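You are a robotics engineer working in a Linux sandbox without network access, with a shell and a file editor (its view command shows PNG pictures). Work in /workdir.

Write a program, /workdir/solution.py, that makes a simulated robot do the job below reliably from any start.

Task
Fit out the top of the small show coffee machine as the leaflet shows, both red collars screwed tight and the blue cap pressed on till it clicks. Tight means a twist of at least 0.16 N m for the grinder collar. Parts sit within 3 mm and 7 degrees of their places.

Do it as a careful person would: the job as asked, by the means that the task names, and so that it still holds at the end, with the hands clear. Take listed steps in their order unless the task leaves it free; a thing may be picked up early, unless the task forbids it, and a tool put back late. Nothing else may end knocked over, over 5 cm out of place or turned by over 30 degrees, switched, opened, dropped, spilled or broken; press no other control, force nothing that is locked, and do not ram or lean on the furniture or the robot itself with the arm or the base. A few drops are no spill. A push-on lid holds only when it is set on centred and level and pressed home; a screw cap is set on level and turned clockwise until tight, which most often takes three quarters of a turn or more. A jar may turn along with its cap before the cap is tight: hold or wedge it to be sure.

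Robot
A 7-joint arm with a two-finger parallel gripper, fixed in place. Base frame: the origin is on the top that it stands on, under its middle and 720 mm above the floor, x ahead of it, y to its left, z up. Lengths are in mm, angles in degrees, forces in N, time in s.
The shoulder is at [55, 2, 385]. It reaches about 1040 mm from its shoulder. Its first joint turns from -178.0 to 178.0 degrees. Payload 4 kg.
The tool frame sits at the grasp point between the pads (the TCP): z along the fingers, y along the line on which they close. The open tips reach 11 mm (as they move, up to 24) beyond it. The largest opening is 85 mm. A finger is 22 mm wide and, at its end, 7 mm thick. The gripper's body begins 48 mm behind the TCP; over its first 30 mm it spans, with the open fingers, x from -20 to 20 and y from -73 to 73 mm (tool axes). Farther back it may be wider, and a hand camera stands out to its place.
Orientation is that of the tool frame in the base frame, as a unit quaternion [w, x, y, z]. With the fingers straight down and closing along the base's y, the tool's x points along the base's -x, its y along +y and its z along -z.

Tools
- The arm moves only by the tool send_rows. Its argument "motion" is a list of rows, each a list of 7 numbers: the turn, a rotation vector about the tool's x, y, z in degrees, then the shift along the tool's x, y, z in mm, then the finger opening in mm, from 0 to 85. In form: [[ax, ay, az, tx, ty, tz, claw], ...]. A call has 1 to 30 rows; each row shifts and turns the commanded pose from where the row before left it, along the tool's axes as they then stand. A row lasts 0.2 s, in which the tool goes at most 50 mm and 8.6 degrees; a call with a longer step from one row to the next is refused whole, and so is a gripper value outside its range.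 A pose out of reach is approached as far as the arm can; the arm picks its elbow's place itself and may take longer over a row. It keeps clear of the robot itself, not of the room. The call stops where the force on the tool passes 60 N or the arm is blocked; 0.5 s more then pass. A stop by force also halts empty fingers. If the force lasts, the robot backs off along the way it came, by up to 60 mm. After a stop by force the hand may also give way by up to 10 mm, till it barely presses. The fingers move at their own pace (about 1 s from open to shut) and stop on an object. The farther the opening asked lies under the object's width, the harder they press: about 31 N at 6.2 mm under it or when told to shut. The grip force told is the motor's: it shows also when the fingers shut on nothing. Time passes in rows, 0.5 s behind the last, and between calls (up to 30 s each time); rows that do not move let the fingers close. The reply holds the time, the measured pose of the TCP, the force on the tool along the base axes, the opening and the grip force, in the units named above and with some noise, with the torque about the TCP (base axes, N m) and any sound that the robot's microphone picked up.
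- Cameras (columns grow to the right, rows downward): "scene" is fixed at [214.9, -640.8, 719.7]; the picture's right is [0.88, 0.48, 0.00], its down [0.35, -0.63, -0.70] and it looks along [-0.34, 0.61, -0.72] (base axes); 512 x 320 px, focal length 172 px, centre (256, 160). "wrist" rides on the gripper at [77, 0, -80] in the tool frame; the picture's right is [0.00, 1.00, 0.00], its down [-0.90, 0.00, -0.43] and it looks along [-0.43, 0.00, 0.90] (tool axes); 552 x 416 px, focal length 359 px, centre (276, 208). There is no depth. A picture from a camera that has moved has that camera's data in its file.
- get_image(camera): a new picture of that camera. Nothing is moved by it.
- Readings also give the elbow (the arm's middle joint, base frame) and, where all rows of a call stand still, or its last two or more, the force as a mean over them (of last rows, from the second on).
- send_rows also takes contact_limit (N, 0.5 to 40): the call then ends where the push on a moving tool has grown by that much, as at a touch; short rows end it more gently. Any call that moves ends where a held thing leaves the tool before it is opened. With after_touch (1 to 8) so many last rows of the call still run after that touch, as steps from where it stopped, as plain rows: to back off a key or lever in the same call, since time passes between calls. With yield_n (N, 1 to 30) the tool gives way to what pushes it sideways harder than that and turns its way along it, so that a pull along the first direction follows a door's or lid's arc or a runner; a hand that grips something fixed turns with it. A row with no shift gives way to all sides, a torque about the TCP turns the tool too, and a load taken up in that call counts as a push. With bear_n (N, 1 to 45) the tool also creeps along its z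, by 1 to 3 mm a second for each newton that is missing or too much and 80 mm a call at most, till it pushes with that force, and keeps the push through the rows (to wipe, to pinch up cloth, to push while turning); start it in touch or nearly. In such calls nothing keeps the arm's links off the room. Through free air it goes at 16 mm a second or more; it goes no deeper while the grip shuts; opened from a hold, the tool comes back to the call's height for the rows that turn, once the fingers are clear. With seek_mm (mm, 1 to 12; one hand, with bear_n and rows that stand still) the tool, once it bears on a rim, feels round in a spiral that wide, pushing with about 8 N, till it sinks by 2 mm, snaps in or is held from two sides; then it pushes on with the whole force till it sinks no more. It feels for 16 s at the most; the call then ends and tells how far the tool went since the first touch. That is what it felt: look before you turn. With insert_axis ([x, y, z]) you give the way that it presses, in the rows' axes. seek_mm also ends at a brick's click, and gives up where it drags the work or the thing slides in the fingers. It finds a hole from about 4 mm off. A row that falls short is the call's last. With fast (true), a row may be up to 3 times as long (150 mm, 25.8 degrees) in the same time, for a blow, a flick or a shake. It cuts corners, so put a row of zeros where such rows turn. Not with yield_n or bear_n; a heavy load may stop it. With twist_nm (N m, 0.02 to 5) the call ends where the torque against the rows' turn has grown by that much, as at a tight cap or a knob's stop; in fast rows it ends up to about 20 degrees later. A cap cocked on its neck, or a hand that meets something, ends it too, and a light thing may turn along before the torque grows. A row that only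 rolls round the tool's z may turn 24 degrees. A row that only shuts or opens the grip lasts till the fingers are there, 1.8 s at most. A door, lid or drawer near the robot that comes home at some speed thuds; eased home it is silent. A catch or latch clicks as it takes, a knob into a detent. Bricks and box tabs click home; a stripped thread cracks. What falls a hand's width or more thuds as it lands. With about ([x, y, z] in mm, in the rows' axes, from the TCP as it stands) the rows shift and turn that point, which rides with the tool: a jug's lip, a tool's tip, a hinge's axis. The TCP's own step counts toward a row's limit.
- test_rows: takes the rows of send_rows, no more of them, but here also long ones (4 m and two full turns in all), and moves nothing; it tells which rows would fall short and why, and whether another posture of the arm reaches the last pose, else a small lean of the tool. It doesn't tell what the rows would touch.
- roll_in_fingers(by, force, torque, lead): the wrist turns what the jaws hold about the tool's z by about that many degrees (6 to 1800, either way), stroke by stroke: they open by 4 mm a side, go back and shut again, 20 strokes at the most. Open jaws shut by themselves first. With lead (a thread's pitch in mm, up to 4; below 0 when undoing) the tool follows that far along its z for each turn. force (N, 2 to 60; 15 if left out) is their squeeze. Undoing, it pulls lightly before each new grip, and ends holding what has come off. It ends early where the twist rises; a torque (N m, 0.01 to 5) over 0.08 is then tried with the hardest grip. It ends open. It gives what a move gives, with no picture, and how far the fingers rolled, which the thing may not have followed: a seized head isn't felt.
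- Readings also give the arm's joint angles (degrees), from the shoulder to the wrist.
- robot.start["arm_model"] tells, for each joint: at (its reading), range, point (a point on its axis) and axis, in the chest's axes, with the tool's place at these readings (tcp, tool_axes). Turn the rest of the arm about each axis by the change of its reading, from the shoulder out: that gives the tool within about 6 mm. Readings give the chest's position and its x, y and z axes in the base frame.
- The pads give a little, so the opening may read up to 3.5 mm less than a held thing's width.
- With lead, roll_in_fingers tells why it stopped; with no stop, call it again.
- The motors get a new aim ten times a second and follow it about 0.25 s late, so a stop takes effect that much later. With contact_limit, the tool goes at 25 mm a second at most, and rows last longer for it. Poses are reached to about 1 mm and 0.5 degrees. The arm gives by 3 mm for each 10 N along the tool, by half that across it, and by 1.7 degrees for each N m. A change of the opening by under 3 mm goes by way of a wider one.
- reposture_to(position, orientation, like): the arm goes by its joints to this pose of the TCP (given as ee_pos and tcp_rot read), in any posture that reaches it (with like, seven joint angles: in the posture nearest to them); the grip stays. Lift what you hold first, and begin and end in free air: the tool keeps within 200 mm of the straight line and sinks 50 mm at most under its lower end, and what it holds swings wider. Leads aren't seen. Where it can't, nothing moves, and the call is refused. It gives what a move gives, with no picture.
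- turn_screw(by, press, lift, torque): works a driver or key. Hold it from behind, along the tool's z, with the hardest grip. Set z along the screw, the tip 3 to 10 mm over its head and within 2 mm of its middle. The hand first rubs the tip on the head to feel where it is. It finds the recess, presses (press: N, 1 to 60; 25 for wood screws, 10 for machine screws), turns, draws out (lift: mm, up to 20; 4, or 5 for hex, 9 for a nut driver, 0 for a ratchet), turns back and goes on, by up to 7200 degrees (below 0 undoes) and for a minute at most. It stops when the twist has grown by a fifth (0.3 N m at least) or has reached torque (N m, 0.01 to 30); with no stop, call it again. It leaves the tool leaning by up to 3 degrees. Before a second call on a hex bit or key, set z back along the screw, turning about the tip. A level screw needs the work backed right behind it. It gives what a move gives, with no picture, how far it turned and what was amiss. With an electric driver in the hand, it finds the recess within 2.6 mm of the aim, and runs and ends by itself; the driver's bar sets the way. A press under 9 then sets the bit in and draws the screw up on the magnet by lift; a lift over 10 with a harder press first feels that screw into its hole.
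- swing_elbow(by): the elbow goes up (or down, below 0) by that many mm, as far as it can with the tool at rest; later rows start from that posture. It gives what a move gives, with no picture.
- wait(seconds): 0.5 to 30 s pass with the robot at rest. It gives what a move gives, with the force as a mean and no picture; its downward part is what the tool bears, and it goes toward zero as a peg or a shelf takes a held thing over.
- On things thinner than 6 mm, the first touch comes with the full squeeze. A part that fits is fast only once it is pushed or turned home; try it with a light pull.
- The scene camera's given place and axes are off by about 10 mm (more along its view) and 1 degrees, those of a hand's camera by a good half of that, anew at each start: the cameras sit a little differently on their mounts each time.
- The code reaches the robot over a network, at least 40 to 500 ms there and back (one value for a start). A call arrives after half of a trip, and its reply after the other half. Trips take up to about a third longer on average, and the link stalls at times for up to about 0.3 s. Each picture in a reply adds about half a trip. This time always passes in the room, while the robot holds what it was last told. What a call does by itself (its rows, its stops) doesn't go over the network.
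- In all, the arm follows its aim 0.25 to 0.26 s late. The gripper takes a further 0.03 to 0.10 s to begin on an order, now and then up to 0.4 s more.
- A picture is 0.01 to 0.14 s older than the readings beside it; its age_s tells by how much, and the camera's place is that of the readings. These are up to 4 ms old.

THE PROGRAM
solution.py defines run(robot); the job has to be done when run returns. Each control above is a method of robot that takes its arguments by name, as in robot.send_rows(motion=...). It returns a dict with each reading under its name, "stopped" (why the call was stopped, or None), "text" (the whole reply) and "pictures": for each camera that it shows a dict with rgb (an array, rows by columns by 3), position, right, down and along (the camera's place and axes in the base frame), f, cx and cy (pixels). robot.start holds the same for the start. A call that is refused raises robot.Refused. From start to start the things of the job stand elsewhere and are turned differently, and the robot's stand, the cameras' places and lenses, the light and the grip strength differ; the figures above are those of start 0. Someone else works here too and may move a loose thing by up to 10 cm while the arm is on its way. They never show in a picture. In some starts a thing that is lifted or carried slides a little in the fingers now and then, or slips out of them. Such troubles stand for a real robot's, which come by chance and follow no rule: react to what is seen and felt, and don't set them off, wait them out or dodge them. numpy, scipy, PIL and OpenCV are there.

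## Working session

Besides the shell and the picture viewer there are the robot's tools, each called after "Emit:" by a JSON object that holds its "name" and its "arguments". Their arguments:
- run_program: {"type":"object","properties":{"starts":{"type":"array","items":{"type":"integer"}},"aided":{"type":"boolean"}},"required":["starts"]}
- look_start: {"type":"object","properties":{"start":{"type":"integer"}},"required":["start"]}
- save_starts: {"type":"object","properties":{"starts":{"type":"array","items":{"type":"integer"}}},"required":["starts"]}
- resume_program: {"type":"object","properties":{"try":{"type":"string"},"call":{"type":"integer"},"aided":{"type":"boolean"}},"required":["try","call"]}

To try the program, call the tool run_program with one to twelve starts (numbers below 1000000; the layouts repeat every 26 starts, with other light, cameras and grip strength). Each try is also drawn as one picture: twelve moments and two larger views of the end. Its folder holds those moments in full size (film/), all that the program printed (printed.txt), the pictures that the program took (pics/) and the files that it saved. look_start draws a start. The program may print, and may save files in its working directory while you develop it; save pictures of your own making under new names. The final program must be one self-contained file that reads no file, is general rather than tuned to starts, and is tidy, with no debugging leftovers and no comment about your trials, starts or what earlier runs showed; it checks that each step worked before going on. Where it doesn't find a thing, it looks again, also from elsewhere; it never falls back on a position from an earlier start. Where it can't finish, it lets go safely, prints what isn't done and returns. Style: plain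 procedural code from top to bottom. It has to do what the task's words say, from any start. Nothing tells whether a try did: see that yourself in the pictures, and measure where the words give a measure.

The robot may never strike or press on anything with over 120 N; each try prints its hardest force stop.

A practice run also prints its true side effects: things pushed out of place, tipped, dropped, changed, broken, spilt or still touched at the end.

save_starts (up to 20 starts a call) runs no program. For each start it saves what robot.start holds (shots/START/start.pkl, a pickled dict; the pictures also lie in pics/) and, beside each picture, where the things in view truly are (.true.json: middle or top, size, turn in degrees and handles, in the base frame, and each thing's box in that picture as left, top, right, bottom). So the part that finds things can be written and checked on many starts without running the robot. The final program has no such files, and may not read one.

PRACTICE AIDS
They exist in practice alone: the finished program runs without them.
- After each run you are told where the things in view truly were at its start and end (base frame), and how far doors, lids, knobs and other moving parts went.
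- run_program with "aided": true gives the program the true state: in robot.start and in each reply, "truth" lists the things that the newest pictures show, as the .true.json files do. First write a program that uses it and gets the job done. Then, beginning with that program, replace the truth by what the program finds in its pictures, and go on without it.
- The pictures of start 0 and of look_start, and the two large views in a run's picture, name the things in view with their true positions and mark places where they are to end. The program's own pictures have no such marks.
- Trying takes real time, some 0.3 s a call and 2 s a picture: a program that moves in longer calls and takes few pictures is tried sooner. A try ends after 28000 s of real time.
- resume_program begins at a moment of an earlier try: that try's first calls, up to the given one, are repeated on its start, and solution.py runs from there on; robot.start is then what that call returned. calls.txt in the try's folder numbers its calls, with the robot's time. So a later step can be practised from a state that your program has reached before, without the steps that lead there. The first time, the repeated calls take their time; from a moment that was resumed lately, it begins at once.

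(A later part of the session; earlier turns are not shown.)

```bash
cd /workdir; cat src/c_see.py src/d_move.py
```

```text
# ---------------------------------------------------------------- pictures

def make_view(picture, tool, width):
    mount = shift(*picture["position"])
    mount[:3, :3] = np.c_[picture["right"], picture["down"], picture["along"]]
    lens = np.array([[picture["f"], 0, picture["cx"] - 0.5], [0, picture["f"], picture["cy"] - 0.5], [0, 0, 1]])
    rgb = np.asarray(picture["rgb"], np.float32)
    return {"rgb": rgb, "edges": edge_field(rgb), "mount": mount, "lens": lens, "tool": tool, "width": width,
            "masks": {}}


def camera(view):
    return view["mount"] @ state["mount_error"]


def pixels(view, points):
    rays = carried(inverse(camera(view)), points) @ view["lens"].T
    return rays[..., :2] / np.maximum(rays[..., 2:], 1.0)


def from_above(view, image, cells):
    """An image of the view as it falls on a level grid of points."""
    rows, columns = cells.shape[:2]
    grid = np.c_[cells[0, 1] - cells[0, 0], cells[1, 0] - cells[0, 0], cells[0, 0]]
    warp = view["lens"] @ inverse(camera(view))[:3] @ np.vstack([grid, [0, 0, 1]])
    return cv2.warpPerspective(image, warp, (columns, rows), flags=cv2.INTER_LINEAR | cv2.WARP_INVERSE_MAP)


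def level_grid(middle, half, step):
    x, y = np.meshgrid(np.arange(-half[0], half[0], step), np.arange(-half[1], half[1], step), indexing="ij")
    return np.dstack([x, y, 0 * x]) + middle


def paint_hull(mask, view, points, value):
    points = points[carried(inverse(camera(view)), points)[:, 2] > 5]
    if len(points) > 2:
        cv2.fillConvexPoly(mask, cv2.convexHull(pixels(view, points).round().astype(np.int32)), value)


def open_pixels(view, height):
    """Marks where neither the fingers nor the machine nor the robot's stand hide things at a height."""
    height = 8 * round(height / 8)
    if height not in view["masks"]:
        mask = np.zeros(view["rgb"].shape[:2], np.uint8)
        mask[1:-1, 1:-1] = 1
        fixed = [dict(solid, low=max(solid["low"], height))
                 for solid in placed(MACHINE, state["machine"]) + STAND if solid["high"] > height + 4]
        for solid in fixed + placed(finger_solids(view["width"]), view["tool"]):
            paint_hull(mask, view, skin(solid, 25), 0)
        view["masks"][height] = cv2.erode(mask, np.ones((5, 5)))
    return view["masks"][height]


def sample(image, places):
    return cv2.remap(image, np.float32(places).reshape(len(places), -1, 2), None, cv2.INTER_LINEAR)


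def edge_field(rgb):
    """For each pixel, twice the angle of the edge there as a complex number that is large at sharp edges."""
    smooth = cv2.GaussianBlur(np.sqrt(rgb), (0, 0), 0.7)
    x, y = cv2.Sobel(smooth, -1, 1, 0), cv2.Sobel(smooth, -1, 0, 1)
    xx, yy, xy = (cv2.GaussianBlur(cv2.transform(product, np.ones((1, 3))), (0, 0), 0.7)
                  for product in (x * x, y * y, x * y))
    scale = 0.7 * (xx + yy) + 0.3 * cv2.blur(xx + yy, (7, 7)) + 2.0
    return (xx - yy + 2j * xy) / scale


def trace_edges(view, solids, pose, reach):
    """Pairs points of a model's outline with the best edges of the picture within reach (mm) of them."""
    eye = carried(inverse(pose), camera(view)[:3, 3])
    zoom = view["lens"][0, 0] / length(eye)
    points, directions = outline(solids, eye, max(2.0, 3.0 / zoom))
    at = pixels(view, carried(pose, points))
    along = pixels(view, carried(pose, points + directions)) - at
    along /= length(along)[:, None] + 1e-9
    across = along[:, ::-1] * [1, -1]
    steps = int(4 * max(reach * zoom, 1.5))
    offsets = np.arange(-steps - 4, steps + 5) / 4
    places = at[:, None] + offsets[:, None] * across[:, None]
    profile = np.mean([sample(view["rgb"], places + slide * along[:, None]) for slide in (-1.5, 0, 1.5)], 0)
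    slope = length(profile[:, 6:] - profile[:, :-6])
    peaks = slope[:, 1:-1] * (slope[:, 1:-1] >= np.maximum(slope[:, 2:], slope[:, :-2]))
    merit = peaks / (peaks + 15) * np.exp(-0.7 * (4 * offsets[4:-4] / steps) ** 2)
    found = at + offsets[4:-4][merit.argmax(1), None] * across
    column, row = np.clip(found.round().astype(int), 0, np.array(view["rgb"].shape[1::-1]) - 1).T
    agreement = (view["edges"][row, column] * (across @ [1, -1j]) ** 2).real * (merit.max(1) > 0.1)
    seen = open_pixels(view, carried(pose, points)[:, 2].mean())[row, column] > 0
    return points[seen], found[seen], across[seen], agreement[seen], seen.mean()


def edge_misfit(views, traces, pose):
    return np.concatenate([((pixels(view, carried(pose, points)) - found) * across).sum(1) * np.clip(agreement, 0, 0.8)
                           for view, (points, found, across, agreement, _) in zip(views, traces)])


def nudged(pose, frame, change):
    """Pose after a shift and a turn that are given in the axes and about the origin of frame."""
    return frame @ shift(*change[:3]) @ turn(*change[3:]) @ inverse(frame) @ pose


def fit_pose(kind, pose, views, freedom, frame):
    """Lays a part's outline onto the edges in some views; freedom is its likely error in each of six ways."""
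    change = np.zeros(6)
    for reach in (3.5, 2.0, 1.2):
        moved = nudged(pose, frame, change * freedom)
        traces = [trace_edges(view, SHAPES[kind], moved, reach) for view in views]
        change = least_squares(lambda x: np.r_[edge_misfit(views, traces, nudged(pose, frame, x * freedom)),
                                               np.tile(x / 6, 36)], change, loss="cauchy", f_scale=0.7, max_nfev=8).x
    return nudged(pose, frame, change * freedom)


def best_fit(kind, poses, views, freedom, frame):
    """The best of the fits that begin at several poses."""
    fits = [fit_pose(kind, pose, views, np.array(freedom), frame) for pose in poses]
    return max(fits, key=lambda pose: judge(kind, pose, views)[0])


def crosswise(kind, directions):
    """Splits an outline into two groups; for a round part by direction, so that a mere line can't match both."""
    doubled = (directions @ [1, 1j]) ** 2
    return np.arange(len(doubled)) % 2 if kind in LONG_PARTS else ((doubled * doubled.sum().conjugate()).real < 0) * 1


def judge(kind, pose, views):
    """How well the views bear out a part at a pose, and how many whole views of it they add up to."""
    marks, shares, colours = [], [], []
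    for view in views:
        points, _, across, agreement, share = trace_edges(view, SHAPES[kind], pose, 1.2)
        if share > 0.1:
            inside = np.zeros(view["rgb"].shape[:2], np.uint8)
            paint_hull(inside, view, carried(pose, points), 1)
            colours.append(np.median(view["rgb"][inside > 0], 0))
            groups = crosswise(kind, across)
            marks.append(min((np.bincount(groups, agreement) + agreement.mean()) / (np.bincount(groups) + 1)))
            shares.append(share ** 2)
    if not marks:
        return 0.0, 0.0, np.ones(3)
    return np.average(marks, 0, shares), sum(shares), np.average(colours, 0, shares) / state["white"]


# ---------------------------------------------------------------- the arm and what it must keep clear of

def postures(poses):
    """Joint angles, elbow and wrist for each tool pose with the elbow up, and whether it is reached."""
    poses = np.asarray(poses)
    wrist = poses[:, :3, 3] - HAND * poses[:, :3, 2]
    span = wrist - SHOULDER
    out = np.sqrt(np.maximum(length(span[:, :2]) ** 2 - WRIST_OFFSET ** 2, 1))
    reach = np.clip(np.hypot(out, span[:, 2]), 150, UPPER_ARM + FOREARM - 1)
    pan = np.arctan2(span[:, 1], span[:, 0]) + np.arctan2(WRIST_OFFSET, out)
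    bend = np.arccos((reach ** 2 - UPPER_ARM ** 2 - FOREARM ** 2) / (2 * UPPER_ARM * FOREARM))
    dip = np.arctan2(out, span[:, 2]) - np.arctan2(FOREARM * np.sin(bend), UPPER_ARM + FOREARM * np.cos(bend))
    elbow = SHOULDER + Rotation.from_euler("ZY", np.c_[pan, dip]).apply([0, -18, UPPER_ARM])
    rest = Rotation.from_euler("ZY", np.c_[pan, dip + bend]).inv().as_matrix() @ poses[:, :3, :3]
    side = np.where((rest[:, 0, 2] < 0) & (np.abs(rest[:, 1, 2]) < 0.07), -1, 1)
    roll = np.where(np.abs(rest[:, 1, 2]) < 0.07, 0, np.arctan2(rest[:, 1, 2], rest[:, 0, 2]))
    twist = np.arctan2(rest[:, 1, 0] - rest[:, 0, 1], -rest[:, 0, 0] - rest[:, 1, 1])
    joints = np.degrees(np.c_[pan, dip, 0 * pan, bend, -roll, side * np.arccos(np.clip(rest[:, 2, 2], -1, 1)),
                              twist + roll])
    reached = (np.abs(joints) < JOINT_LIMITS).all(1) & (joints[:, 3] > 20) & (out > 110)
    return joints, elbow, wrist, reached


def obstacles(*but):
    parts = [part for part in state["loose"] + state["fitted"] if not any(part is other for other in but)]
    return placed(MACHINE + FITTINGS[:3], state["machine"]) + STAND + WALL + state["clutter"] + bodies(parts)


def gaps(solids, poses, points):
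    """For each tool pose, the least distance from some points that ride on the tool to the solids."""
    cloud = points @ poses[:, :3, :3].transpose(0, 2, 1) + poses[:, None, :3, 3]
    middles, spread = cloud.mean(1), length(points - points.mean(0)).max()
    least = np.full(len(poses), 40.0)
    for solid in solids:
        near = distance([solid], middles) < spread + least
        if near.any():
            least[near] = np.minimum(least[near], distance([solid], cloud[near]).min(1))
    return least


def clearances(poses, solids, opening):
    """For each tool pose, the room left round the fingers and round the rest of the arm."""
    poses = np.asarray(poses)
    _, elbow, wrist, reached = postures(poses)
    share = np.linspace(0, 1, 12)[:, None, None]
    upper_arm = distance(solids, SHOULDER + (0.15 + 0.85 * share) * (elbow - SHOULDER)).min(0) - 80
    forearm = distance(solids, elbow + share * (wrist - elbow)).min(0) - 62
    links = finger_solids(opening)
    tips = np.vstack([skin(solid, 7) for solid in links[:4]])
    knuckles = np.vstack([skin(solid, 16) for solid in links[4:]])
    hand = np.vstack([skin(solid, 20) for solid in HAND_SOLIDS])
    fingers, rest = np.full((2, len(poses)), -99.0)
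    reached &= gaps(TABLE_TOP, poses, tips) > 1
    fingers[reached] = gaps(solids, poses[reached], tips)
    rest[reached] = np.minimum(gaps(solids + TABLE_TOP, poses[reached], knuckles) - 1,
                               gaps(solids + TABLE_TOP, poses[reached], hand) - 5)
    return fingers, np.minimum(rest, np.minimum(upper_arm, forearm))


def room(poses, solids, opening, load=None):
    """For each tool pose, the least room left round the arm and round a load, given as points in the tool frame."""
    least = np.minimum(*clearances(poses, solids, opening))
    return least if load is None else np.minimum(least, gaps(solids + TABLE_TOP, np.asarray(poses), load))


def polar(pose):
    """A tool pose as the wrist's bearing, distance and height, and the hand's two tilts and twist."""
    wrist = pose[:3, 3] - HAND * pose[:3, 2]
    hand = turn(z=-bearing(wrist)) @ pose @ turn(x=180)
    axis = np.cross([0, 0, 1], hand[:3, 2])
    tilt = axis * np.degrees(np.arctan2(length(axis), hand[2, 2])) / (length(axis) + 1e-12)
    twist = rotation_between(turn(*tilt), hand)[2]
    return np.array([bearing(wrist), length((wrist - SHOULDER)[:2]), wrist[2], *tilt[:2], twist])


def from_polar(values):
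    pan, out, height, tilt_x, tilt_y, twist = values
    wrist = shift(*SHOULDER[:2]) @ turn(z=pan) @ shift(out, 0, height)
    return wrist @ turn(tilt_x, tilt_y) @ turn(z=twist) @ turn(x=180) @ shift(z=HAND)


def swing(*poses):
    """Closely spaced poses that swing round the robot from each pose to the next; the first is left out."""
    path = []
    for start, end in zip(map(polar, poses), map(polar, poses[1:])):
        change = np.abs(end - start)
        tilt = length(change[3:5])
        way = np.radians(change[0]) * (max(start[1], end[1]) + 100) + length(change[1:3]) + np.radians(tilt) * HAND
        count = int(max(way / 35, (change[0] + tilt + change[5]) / 7)) + 1
        path += [from_polar(values) for values in np.linspace(start, end, count + 1)[1:]]
    return path


def climb(pose, *scene):
    """A clear way from pose up to where the upright hand can cross the machine, or None."""
    path = [pose]
    for _ in range(25):
        here = polar(path[-1])
        rest = swing(path[-1], from_polar([here[0], np.clip(here[1], 300, 480), CROSSING + HAND, 0, 0, here[5]]))
        if room(rest, *scene).min() > 20:
            return path + rest
        upright = -here[3:5] / max(length(here[3:5]), 6)
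        steps = np.array([(np.degrees(side / here[1]), out, up, *upright * straighten, 0)
                          for side in (0, -15, 15) for out in (0, -20, 20) for up in (30, 8) for straighten in (0, 3, 6)])
        poses = [from_polar(here + step) for step in steps]
        left = room(poses, *scene)
        best = np.argmax(np.minimum(left, 25) + np.abs(steps) @ [-0.1, -0.02, 0.2, 0.1, 0.1, 0])
        if left[best] < 2:
            return None
        path += swing(path[-1], poses[best])
    return None


def setting():
    """What the arm must keep clear of, how wide its fingers are and the points of what they hold."""
    held = state["held"]
    load = body_points(held["kind"], inverse(held["hold"])) if held else None
    return obstacles(), max(state["claw"], state["reply"]["width"]), load


def route(goal):
    """A clear way from where the tool is to goal, no higher than it needs to be; or None."""
    scene = setting()
    margin = np.clip(room([state["tool"], goal], *scene).min() - 3, 1, 20)
    if room(swing(state["tool"], goal), *scene).min() > margin:
        return swing(state["tool"], goal)
    up, down = climb(state["tool"], *scene), climb(goal, *scene)
    for height in (250, 350, 440, 1000) if up and down else ():
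        rise, fall = ([way[0]] + [pose for pose in way[1:] if pose[2, 3] < height] for way in (up, down))
        across = swing(rise[-1], fall[-1])
        if room(across, *scene).min() > (25 if height < CROSSING else 5):
            return rise[1:] + across + fall[-2::-1]
    return None


# ---------------------------------------------------------------- moving

def note(reply):
    """Keeps a reply's readings, and notices when the held part has gone."""
    w, x, y, z = reply["tcp_rot"]
    state["tool"] = shift(*reply["ee_pos"])
    state["tool"][:3, :3] = Rotation.from_quat([x, y, z, w]).as_matrix()
    state["aim"], state["reply"] = state["tool"], reply
    state["sounds"] += str(reply.get("heard", ""))
    held = state["held"]
    if held and ("left the tool" in str(reply["stopped"]) or reply["width"] < max(0.8, held["width"] - 6)):
        state.update(held=None, lost_at=state["tool"][:3, 3])
        raise RuntimeError(f"the {held['kind']} slipped out of the fingers")
    return reply


def send(rows, **options):
    """Sends rows, and keeps track of the commanded pose, which is steadier than the measured one."""
    start = aim = state["aim"]
    for row in rows:
        aim = aim @ shift(*row[3:]) @ turn(*row[:3])
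    motion = [[float(value) for value in row] + [float(state["claw"])] for row in rows]
    reply = note(state["robot"].send_rows(motion=motion, **options))
    way, left = (aim - start)[:3, 3], (aim - state["tool"])[:3, 3]
    if reply["stopped"]:
        left = (left - way * (left @ way) / (way @ way + 1e-9)) * ("contact_limit" in options)
    if length(left) < 1.2:
        state["aim"] = shift(*0.7 * left) @ state["tool"]
    return reply


def set_fingers(opening):
    state["claw"] = opening
    return send([STILL])["width"]


def follow(poses, **options):
    """Takes the tool through closely spaced poses; tells whether nothing stopped it."""
    while poses:
        poses = line(state["aim"], poses[0], 45, 8) + poses[1:]
        rows = [[*rotation_between(a, b), *(inverse(a) @ b)[:3, 3]] for a, b in zip([state["aim"]] + poses, poses[:30])]
        if send(rows, **options)["stopped"]:
            return False
        poses = poses[30:]
    return True


def move(pose, step=10.0, **options):
    return follow(line(state["aim"], pose, step, 7.0), **options)


def rise(height):
    move(shift(z=height) @ state["aim"])


def reposture(pose):
    """Goes to pose by the joints and ends with the elbow up."""
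    x, y, z, w = Rotation.from_matrix(pose[:3, :3]).as_quat().tolist()
    try:
        reply = state["robot"].reposture_to(position=pose[:3, 3].tolist(), orientation=[w, x, y, z],
                                            like=postures([pose])[0][0].tolist())
    except state["robot"].Refused:
        return False
    return not note(reply)["stopped"]


def travel(path):
    """Follows a way, and puts the arm back into the posture it was planned for whenever the elbow strays."""
    for stretch in np.array_split(path, len(path) // 11 + 1):
        if not follow(list(stretch)):
            raise RuntimeError(f"the arm was stopped on its way ({state['reply']['stopped']})")
        joints, elbow, _, _ = postures(stretch[-1:])
        astray = length(elbow - state["reply"]["elbow"]) > 40 or np.abs(joints - state["reply"]["joint angles"]).max() > 30
        if astray and room(stretch[-1:], *setting())[0] > 15:
            reposture(stretch[-1])


def go_to(pose):
    path = route(pose)
    if not path:
        raise RuntimeError("no clear way was found")
    travel(path)


def take_view():
    picture = state["robot"].get_image(camera="wrist")["pictures"]["wrist"]
    return make_view(picture, state["tool"], state["reply"]["width"])


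def look_at(place, far, aside=0, slant=0, earlier=()):
    """Adds to earlier views one of a place, from a new spot as near the asked viewpoint as gives a free sight."""
    place = np.asarray(place, float)
    choices = np.array([(swerve, lean, more) for swerve in range(-140, 141, 20)
                        for lean in (45, 35, 25, 15, 5, -5, -15) for more in (0, 70, -70)])
    poses = np.array([viewpoint(place, far + more, bearing(place) + swerve, lean) for swerve, lean, more in choices])
    eyes = poses[:, :3, :3] @ CAMERA_PLACE + poses[:, :3, 3]
    share = np.linspace(0.1, 1, 20)[:, None]
    free = distance(placed(MACHINE, state["machine"]) + STAND, place + share[..., None] * (eyes - place)) / (0.3 + share)
    merit = np.minimum(free.min(0), 60) - np.abs(choices - [aside, 25 - slant, 0]) @ [0.1, 0.2, 0.1]
    for view in earlier:
        merit += 0.3 * np.minimum(length(eyes - camera(view)[:3, 3]), 100)
    merit[~postures(poses)[3]] = -np.inf
    state["claw"], poses = 85, poses[np.argsort(-merit)[:90]]
    for pose in poses[room(poses, obstacles(), 85) > 15]:
        path = route(pose)
        if path:
            travel(path)
            return [*earlier, take_view()]
    return list(earlier)


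def look_twice(place, far):
    return look_at(place, far, 35, 20, look_at(place, far, -35))
```

```bash
cd /workdir; cat src/e_find.py
```

```text
# ---------------------------------------------------------------- finding the machine

def read_labels(view):
    """The middles of the words HOUSE and DECAF on the machine's top, or None."""
    eye = camera(view)
    middle = eye[:3, 3] + eye[:3, 2] * (LABELS[0, 2] - eye[2, 3]) / eye[2, 2]
    points = level_grid(middle, [0.75 * length(middle - eye[:3, 3])] * 2, 0.5)
    flat = from_above(view, view["rgb"], points)
    ink = cv2.morphologyEx(flat[..., 0], cv2.MORPH_TOPHAT, np.ones((25, 25)))
    bright = (ink > np.maximum(25, 0.3 * flat[..., 0])).astype(np.uint8)
    _, blobs, sizes, _ = cv2.connectedComponentsWithStats(cv2.dilate(bright, disc(11)))
    words = []
    for blob in np.flatnonzero((sizes[:, 4] > 2200) & (sizes[:, 4] < 5000)):
        inside = blobs == blob
        weights = np.clip(2 * ink[inside] / np.percentile(ink[inside], 95) - 0.5, 0, 1)
        narrow, long = np.sqrt(np.linalg.eigvalsh(np.cov(points[inside][:, :2].T, aweights=weights)))
        red, _, blue = np.average(flat[inside], 0, weights)
        if 2.3 < narrow < 4.3 and 12.5 < long < 15.5:
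            words.append((np.average(points[inside], 0, weights), blue / red))
    pairs = [(abs(length(white - orange) - length(LABELS[0] - LABELS[1])), white, orange)
             for white, white_tint in words for orange, orange_tint in words if orange_tint < 0.75 * white_tint]
    misfit, *pair = min(pairs, key=lambda entry: entry[0], default=[np.inf])
    return np.array(pair) if misfit < 12 else None


def machine_at(labels):
    across, drawn = labels[1] - labels[0], LABELS[1] - LABELS[0]
    yaw = np.degrees(np.arctan2(across[1], across[0]) - np.arctan2(drawn[1], drawn[0]))
    return shift(*labels.mean(0)) @ turn(z=yaw) @ shift(*-LABELS.mean(0))


def calibrate(views):
    """Finds the machine's pose together with how the camera sits on its mount."""
    readings = [(view, read_labels(view)) for view in views]
    marks = [(view, pixels(view, labels)) for view, labels in readings if labels is not None]
    if len(marks) < 4:
        return False
    mount, machine = state["mount_error"], state["machine"]

    def label_misfit(x):
        state["mount_error"] = mount @ shift(*x[:3]) @ turn(*x[3:6])
        state["machine"] = machine @ shift(*x[6:8]) @ turn(z=x[8])
        return np.ravel([pixels(view, carried(state["machine"], LABELS)) - seen for view, seen in marks])

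    change = least_squares(label_misfit, np.zeros(9), loss="soft_l1", f_scale=0.3).x
    label_misfit(change)
    traces = [trace_edges(view, FITTINGS, state["machine"], 1.2) for view in views]
    change = least_squares(lambda x: np.r_[np.tile(label_misfit(x), 50), edge_misfit(views, traces, state["machine"])],
                           change, loss="cauchy", f_scale=0.4).x
    return np.median(np.abs(label_misfit(change))) < 0.5


def find_machine():
    for x, y in ((300, 30), (300, 180), (300, -120), (420, 30), (300, 330), (360, -270)):
        labels = read_labels(take_view()) if reposture(viewpoint((x, y, TOP), 400, 0, 10)) else None
        if labels is not None:
            break
    else:
        raise RuntimeError("the coffee machine was not found")
    state["machine"] = machine_at(labels)
    views = [take_view()]
    for farther in (0, 40, 80):
        for back, far, heading, lean in ((0, 270, -110, 0), (0, 230, -70, 10), (50, 200, 0, -10),
                                         (0, 190, 0, 8), (0, 230, 70, 5), (0, 270, 110, 0)):
            path = route(viewpoint(labels.mean(0) - [back, 0, 0], far + farther, heading, lean))
            if path:
                travel(path)
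                views.append(take_view())
        calibrate(views)
        if calibrate(views):
            return
    raise RuntimeError("the machine's top could not be measured")


# ---------------------------------------------------------------- finding the parts

def middle_of(kind, pose):
    return carried(pose, [0, 0, HEIGHTS[kind] / 2])


def views_of(place, views):
    def shows(view):
        column, row = pixels(view, place)
        return -20 < column < view["rgb"].shape[1] + 20 and -20 < row < view["rgb"].shape[0] + 20
    return [view for view in views if shows(view)]


def edge_layer(views, cells):
    """The edges on which the views agree at the height of a level grid."""
    total, count = 0, 0.3
    for view in views:
        seen = from_above(view, open_pixels(view, cells[0, 0, 2]), cells)
        zoom = view["lens"][0, 0] / abs(camera(view)[2, 3] - cells[0, 0, 2])
        flat = from_above(view, cv2.GaussianBlur(view["rgb"], (0, 0), 0.7 * zoom), cells)
        seen = cv2.erode(seen, np.ones((3, 3))).astype(np.float32)
        total, count = total + seen * edge_field(flat), count + seen
    return total / count


def rail_proposals(views, cells):
    """The likeliest poses of the rail, standing or lying: its black feet show as two dark spots."""
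    total, count = 0, 0.1
    for view in views:
        seen = from_above(view, open_pixels(view, cells[0, 0, 2] + 8), cells + [0, 0, 8])
        shade = from_above(view, np.log(view["rgb"].max(2) + 10), cells + [0, 0, 8])
        total, count = total + seen * cv2.morphologyEx(shade, cv2.MORPH_BLACKHAT, disc(21)), count + seen
    dark = cv2.GaussianBlur(total / count, (0, 0), 4) - cv2.GaussianBlur(total / count, (0, 0), 9)
    spots = peaks_of(dark, cells, 15, 0.15)
    spots = spots[distance(solid_things() + state["clutter"], spots + [0, 0, 8]) > 4]
    frames = [shift(*(a + b) / 2) @ turn(z=np.degrees(np.arctan2(*(a - b)[1::-1])))
              for index, a in enumerate(spots) for b in spots[:index] if abs(length(a - b) - 2 * RAIL_END) < 10]
    return [frame @ shift(z=height) @ turn(x=tilt) @ shift(z=-8)
            for frame in frames[:2] for tilt, height in ((0, 8), (99, 13), (-99, 13))]


def peaks_of(score, cells, apart, least):
    peaks = (score == cv2.dilate(score, disc(apart))) & (score > least)
    return cells[peaks][np.argsort(-score[peaks])]


def proposals(kind, tilt, views, cells, layers):
    """The likeliest poses of a part that rests at a tilt anywhere on a grid; layers keeps the edge maps."""
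    if kind == "rail":
        return rail_proposals(views, cells)
    (rows, columns), rests = cells.shape[:2], rest_poses(kind, [tilt])
    best, choice = np.zeros((rows, columns), np.float32), np.zeros((rows, columns), int)
    for index, rest in enumerate(rests):
        points, directions = outline(SHAPES[kind], carried(inverse(rest), [0, 0, 500]), max(4, RADII[kind] / 7))
        directions = (directions @ rest[:3, :3].T)[:, :2]
        sums, totals = np.zeros((2, rows, columns), np.float32), np.full((2, 1, 1), 0.01, np.float32)
        for (x, y, z), (dx, dy), group in zip(carried(rest, points), directions, crosswise(kind, directions)):
            level, row, column = 4 * round(z / 4), 70 + round(x / 2), 70 + round(y / 2)
            if level not in layers:
                layer = np.pad(edge_layer(views, cells + [0, 0, level]), 70)
                layers[level] = np.stack([layer.real, layer.imag])
            window = layers[level][:, row:row + rows, column:column + columns]
            sums[group] += cv2.addWeighted(window[0], dx * dx - dy * dy, window[1], -2 * dx * dy, 0)
            totals[group] += dx * dx + dy * dy
        score = (sums / totals).min(0)
        choice[score > best] = index
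        best = np.maximum(best, score)
    peaks = (best == cv2.dilate(best, np.ones((15, 15)))) & (best > 0.08)
    order = np.argsort(-best[peaks] * np.where(distance(state["clutter"], cells[peaks] + [0, 0, 20]) < 0, 0.4, 1))
    poses = [shift(*cell) @ rests[index] for cell, index in zip(cells[peaks][order[:60]], choice[peaks][order])]
    return [pose for pose in poses if has_room(kind, pose)][:8]


def rims(kind):
    return RIMS.get(kind, [(RADII[kind], 0), (RADII[kind], HEIGHTS[kind])])


def resting(kind, pose):
    """A turned part, shifted so that it touches a level surface with its middle over the origin."""
    half, upright = HEIGHTS[kind] / 2, pose[2, 2]
    height = max((half - z) * upright + radius * length(pose[2, :2]) for radius, z in rims(kind))
    return shift(z=height) @ pose @ shift(z=-half)


def rest_poses(kind, tilts):
    poses = []
    for tilt in tilts:
        step = 3 if kind in LONG_PARTS else 9 if tilt % 180 else 180
        poses += [resting(kind, turn(z=yaw) @ turn(x=tilt)) for yaw in range(0, 360 if tilt % 180 else 180, step)]
    return poses


def body_points(kind, pose, step=12):
    return carried(pose, np.vstack([skin(solid, step) for solid in BODIES[kind]]))


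def bodies(parts):
    return [solid for part in parts for solid in placed(BODIES[part["kind"]], part["pose"])]


def measured(kind, pose, views):
    """The part near pose as the views show it; its mark is over 1 where they bear it out."""
    views = views_of(middle_of(kind, pose), views)
    if not views:
        return {"kind": kind, "pose": pose, "mark": 0, "looks": 0}
    freedom = (5, 5, 2, 3, 3, 4) if abs(pose[2, 2]) < 0.999 else (5, 5, 0, 0, 0, 4 * (kind in LONG_PARTS))
    starts = [pose] + [pose @ shift(side * x, side * y) for x, y in SECOND_GUESSES.get(kind, []) for side in (-1, 1)]
    pose = best_fit(kind, starts, views, freedom, shift(*middle_of(kind, pose)))
    mark, looks, (red, green, blue) = judge(kind, pose, views)
    low, high = COLOURS.get(kind, GREY)
    colour = np.array([red / green, blue / green, green])
    fits = (colour > low).all() and (colour < high).all()
    return {"kind": kind, "pose": pose, "mark": fits * mark / PASS_MARKS[kind], "looks": looks}


def missing(kind):
    known = state["loose"] + state["fitted"] + [state["held"]] * bool(state["held"])
    return sum(step[0] == kind for step in STEPS) - sum(part["kind"] == kind for part in known)


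def search(views, cells, trusted):
    """Looks over a level grid for missing parts that stand upright or are large; a trusted mark needs no closer look."""
    layers = {}
    for kind in PASS_MARKS:
        for tilt in AT_REST[kind] if RADII[kind] > 50 else [0]:
            poses = proposals(kind, tilt, views, cells, layers) if missing(kind) else []
            for part in sorted((measured(kind, pose, views) for pose in poses), key=lambda part: -part["mark"]):
                if missing(kind) and part["mark"] > 1 and part["looks"] > 0.15 and has_room(kind, part["pose"]):
                    state["loose"].append(dict(part, doubtful=part["looks"] < 1.5 or part["mark"] < trusted))


def solid_things():
    necks = [dict(neck, inner=-np.inf) for neck in FITTINGS[:3]]
    return placed(MACHINE[:3] + necks, state["machine"]) + STAND + bodies(state["loose"] + state["fitted"])


def has_room(kind, pose):
    """Whether a part could be at pose without being inside something known."""
    apart = all(length(middle_of(kind, pose) - middle_of(other["kind"], other["pose"])) > 33
                for other in state["loose"] + state["fitted"])
    return apart and distance(solid_things(), body_points(kind, pose)).min() > -6


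def disc(width):
    return cv2.getStructuringElement(cv2.MORPH_ELLIPSE, (width, width))


def map_table(views):
    """Notes where the table is bare, and takes each large patterned thing on it for a tall obstacle."""
    cells = level_grid(*TABLE, 2.0)
    bare, busy, calm = np.zeros((3, *cells.shape[:2]), np.uint8)
    for view in views:
        seen = open_pixels(view, 0).copy()
        for part in state["loose"]:
            paint_hull(seen, view, body_points(part["kind"], part["pose"]), 0)
        seen = cv2.erode(seen, disc(9))
        light = (view["rgb"] > 0.6 * state["white"]).all(2)
        seen, light, sharp = (from_above(view, seen * mask, cells) for mask in (True, light, abs(view["edges"]) > 0.45))
        busy |= cv2.blur(100 * sharp, (25, 25)) > 30
        plain = 1 - cv2.morphologyEx(sharp | (1 - seen), cv2.MORPH_CLOSE, disc(25))
        calm |= plain
        bare |= plain & light
    bare[distance(bodies(state["loose"]), cells + [0, 0, 20]) < 40] = 1
    calm[distance(placed(MACHINE, state["machine"]) + STAND, cells + [0, 0, 80]) < 40] = 1
    _, areas, sizes, _ = cv2.connectedComponentsWithStats(bare)
    bare &= sizes[areas, 4] > 20000
    corners = cells[bare > 0] if bare.any() else cells.reshape(-1, 3)
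    state["table"] = box(*np.c_[corners.min(0), corners.max(0)][:2], (-1000, 1000))
    state["bare"] = cells[::10, ::10], 2 * cv2.distanceTransform(bare, cv2.DIST_L2, 5)[::10, ::10]
    clutter = cv2.morphologyEx(busy & (1 - calm) & (1 - bare), cv2.MORPH_OPEN, disc(33))
    _, patches, sizes, _ = cv2.connectedComponentsWithStats(cv2.morphologyEx(clutter, cv2.MORPH_CLOSE, disc(41)))
    state["clutter"] = []
    for patch in np.flatnonzero(sizes[:, 4] > 2200)[1:]:
        # The one very large thing is the leaflet's board, which leans toward the wall.
        lean = 30 * (sizes[patch, 4] > 14000)
        depth = 2 * cv2.distanceTransform(np.uint8(patches == patch), cv2.DIST_L2, 5)
        spots, radii = cells[depth > 16], depth[depth > 16]
        while len(spots):
            spot, radius = spots[radii.argmax()], radii.max()
            state["clutter"].append(tube(0, 240 + 3 * lean, radius + 4,
                                         frame=shift(*spot) @ shift(radius) @ turn(y=-lean) @ shift(-radius)))
            uncovered = length(spots - spot) + radii > radius + 14
            spots, radii = spots[uncovered], radii[uncovered]


def odd_places(views, cells):
    """The spots of a level grid that stand out most from their surroundings where nothing known accounts for it."""
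    height = cells[0, 0, 2]
    known = bodies(state["fitted"]) + placed(FITTINGS[:3], state["machine"]) if height else state["clutter"]
    total, count = 0, 0.5
    for view in views:
        seen = cv2.erode(open_pixels(view, height), disc(5))
        for solid in known + bodies(state["loose"]):
            paint_hull(seen, view, skin(dict(solid, outer=solid["outer"] + 10), 25), 0)
        seen = (from_above(view, np.float32(seen), cells) * (distance([state["table"]], cells) < -4))[..., None]
        tints = from_above(view, np.log(view["rgb"] + 10) @ np.float32([[0, -4, 4], [1, 0, -4], [0, 4, 0]]), cells)
        near, far = (cv2.GaussianBlur(np.dstack([tints * seen, seen + 1e-6]), (0, 0), width) for width in (3, 16))
        total, count = total + seen * (near / near[..., 3:] - far / far[..., 3:]), count + seen
    contrast = cv2.GaussianBlur(total / count, (0, 0), 6)
    xx, yy, xy = (cv2.Sobel(contrast, -1, *orders, scale=50) for orders in ((2, 0), (0, 2), (1, 1)))
    oddness = np.sqrt(np.maximum(xx * yy - xy * xy - 0.1 * (xx - yy) ** 2, 0).sum(2))
    return peaks_of(oddness, cells, 45, 0.25)


def likely_poses(kind, tilts, place, views):
    """The poses of a part near a place on a level surface whose outlines fall best on the edges in some views."""
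    if kind == "rail":
        return rail_proposals(views, level_grid(place, (260, 260), 2.0))
    offsets = level_grid(place, (42, 42), 2.5).reshape(-1, 1, 3)
    taken = distance(solid_things(), offsets[:, 0] + [0, 0, 10]) < 10
    fields = [np.dstack([view["edges"].real, view["edges"].imag]) * open_pixels(view, place[2] + 20)[..., None]
              for view in views]
    finds = []
    for rest in rest_poses(kind, tilts):
        score = -9.0 * taken
        for view, field in zip(views, fields):
            eye = carried(inverse(shift(*place) @ rest), camera(view)[:3, 3])
            points, directions = outline(SHAPES[kind], eye, max(5, RADII[kind] / 6))
            here, ahead = (pixels(view, place + carried(rest, points + step * directions)) for step in (0, 1))
            along = (ahead - here) / (length(ahead - here)[:, None] + 1e-9)
            edges = sample(field, pixels(view, offsets + carried(rest, points))) @ [1, 1j]
            agreement, groups = -(edges * (along @ [1, -1j]) ** 2).real, np.eye(2)[crosswise(kind, along)]
            score = score + (agreement @ groups / (groups.sum(0) + 1)).min(1)
        finds.append((score.max(), shift(*offsets[score.argmax(), 0]) @ rest))
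    return [pose for _, pose in sorted(finds, key=lambda find: -find[0])[:12]]


def forget(part):
    state["loose"] = [other for other in state["loose"] if other is not part]


def still_there(part, views):
    """Whether the last of some views shows a part; if so it is measured anew in all of them."""
    seen = measured(part["kind"], part["pose"], views)
    there = seen["mark"] > 0.75 and judge(part["kind"], seen["pose"], views[-1:])[0] > 0.7 * PASS_MARKS[part["kind"]]
    if there:
        part.update(seen)
    return there


def examine(place):
    """Takes a close look at a place for a missing part, in whatever way it may lie there."""
    views = look_twice(place + [0, 0, 20], 300)
    best, least = None, 0.9
    for tilts, doubt in ((AT_REST, 0), (ANY_TILT, 0.3)):
        for kind in filter(missing, PASS_MARKS) if views and least < 1.45 else ():
            for pose in likely_poses(kind, tilts[kind], place, views):
                part = measured(kind, pose, views)
                # Upside down, a hollow part shows all the edges that it shows upright and more.
                merit = part["mark"] - doubt + 0.12 * (pose[2, 2] < -0.99)
                if merit > least and part["looks"] > 0.7 and has_room(kind, part["pose"]):
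                    best, least = part, merit
    if best:
        state["loose"].append(best)
    return bool(best)


def explore(views, cells, trusted=np.inf):
    """Searches a grid, and examines doubtful finds and odd spots."""
    for _ in range(2):
        search(views, cells, trusted)
        checks = []
        for part in [part for part in state["loose"] if part.get("doubtful")]:
            forget(part)
            checks.append(examine(np.r_[middle_of(part["kind"], part["pose"])[:2], cells[0, 0, 2]]))
        if all(checks):
            break
    for place in odd_places(views, cells)[:4]:
        if any(map(missing, PASS_MARKS)):
            examine(place)


def forget_absent(views):
    for part in state["loose"]:
        seen = measured(part["kind"], part["pose"], views)
        if seen["looks"] > 0.8 and seen["mark"] < 0.55:
            forget(part)


def look_over(middle, half):
    """Looks afresh at the loose parts on a level patch."""
    views = look_twice(middle, 220 + half)
    if views:
        forget_absent(views)
        explore(views, level_grid(middle, (half, half), 2.0))


def survey():
    """Finds the loose parts: beside and in front of the machine, and if need be close by it and on its top."""
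    y = state["machine"][1, 3]
    spots = [(130, y + 270), (170, 620), (400, 600), (380, y + 270), (560, y + 110), (560, y - 110),
             (380, y - 270), (440, -500), (220, -500), (190, min(-230, y - 250))]
    views = [view for spot in spots for view in look_at((*spot, 0), 520)]
    if not views:
        raise RuntimeError("the table could not be looked at")
    coarse, cells = level_grid((330, 50, 0), (170, 600), 8.0), level_grid(*TABLE, 2.0)
    state["white"] = np.median(np.vstack([from_above(view, view["rgb"], coarse)[
        from_above(view, open_pixels(view, 0), coarse) > 0] for view in views]), 0)
    forget_absent(views)
    map_table(views)
    search(views, cells, 1.15)
    map_table(views)
    explore(views, cells, 1.15)
    if any(map(missing, PASS_MARKS)):
        views += [view for nook in carried(state["machine"], NOOKS) for view in look_at(nook, 470)]
        explore(views, cells, 1.15)
    if any(map(missing, PASS_MARKS)):
        look_over(carried(state["machine"], [0, 0, TOP]), 150)
    map_table(views)


def find(kind):
    """The loose parts of a kind; looks where a part was lost, then all over, if one is missing."""
    place, top = state.pop("lost_at", None), carried(state["machine"], [0, 0, TOP])
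    if place is not None and place[2] > TOP and length(place - top) < 280:
        look_over(top, 150)
    if place is not None and any(map(missing, PASS_MARKS)):
        look_over(place * [1, 1, 0], 260)
    if missing(kind):
        survey()
    parts = [part for part in state["loose"] if part["kind"] == kind]
    if not parts:
        raise RuntimeError(f"no loose {kind} was found")
    return parts
```

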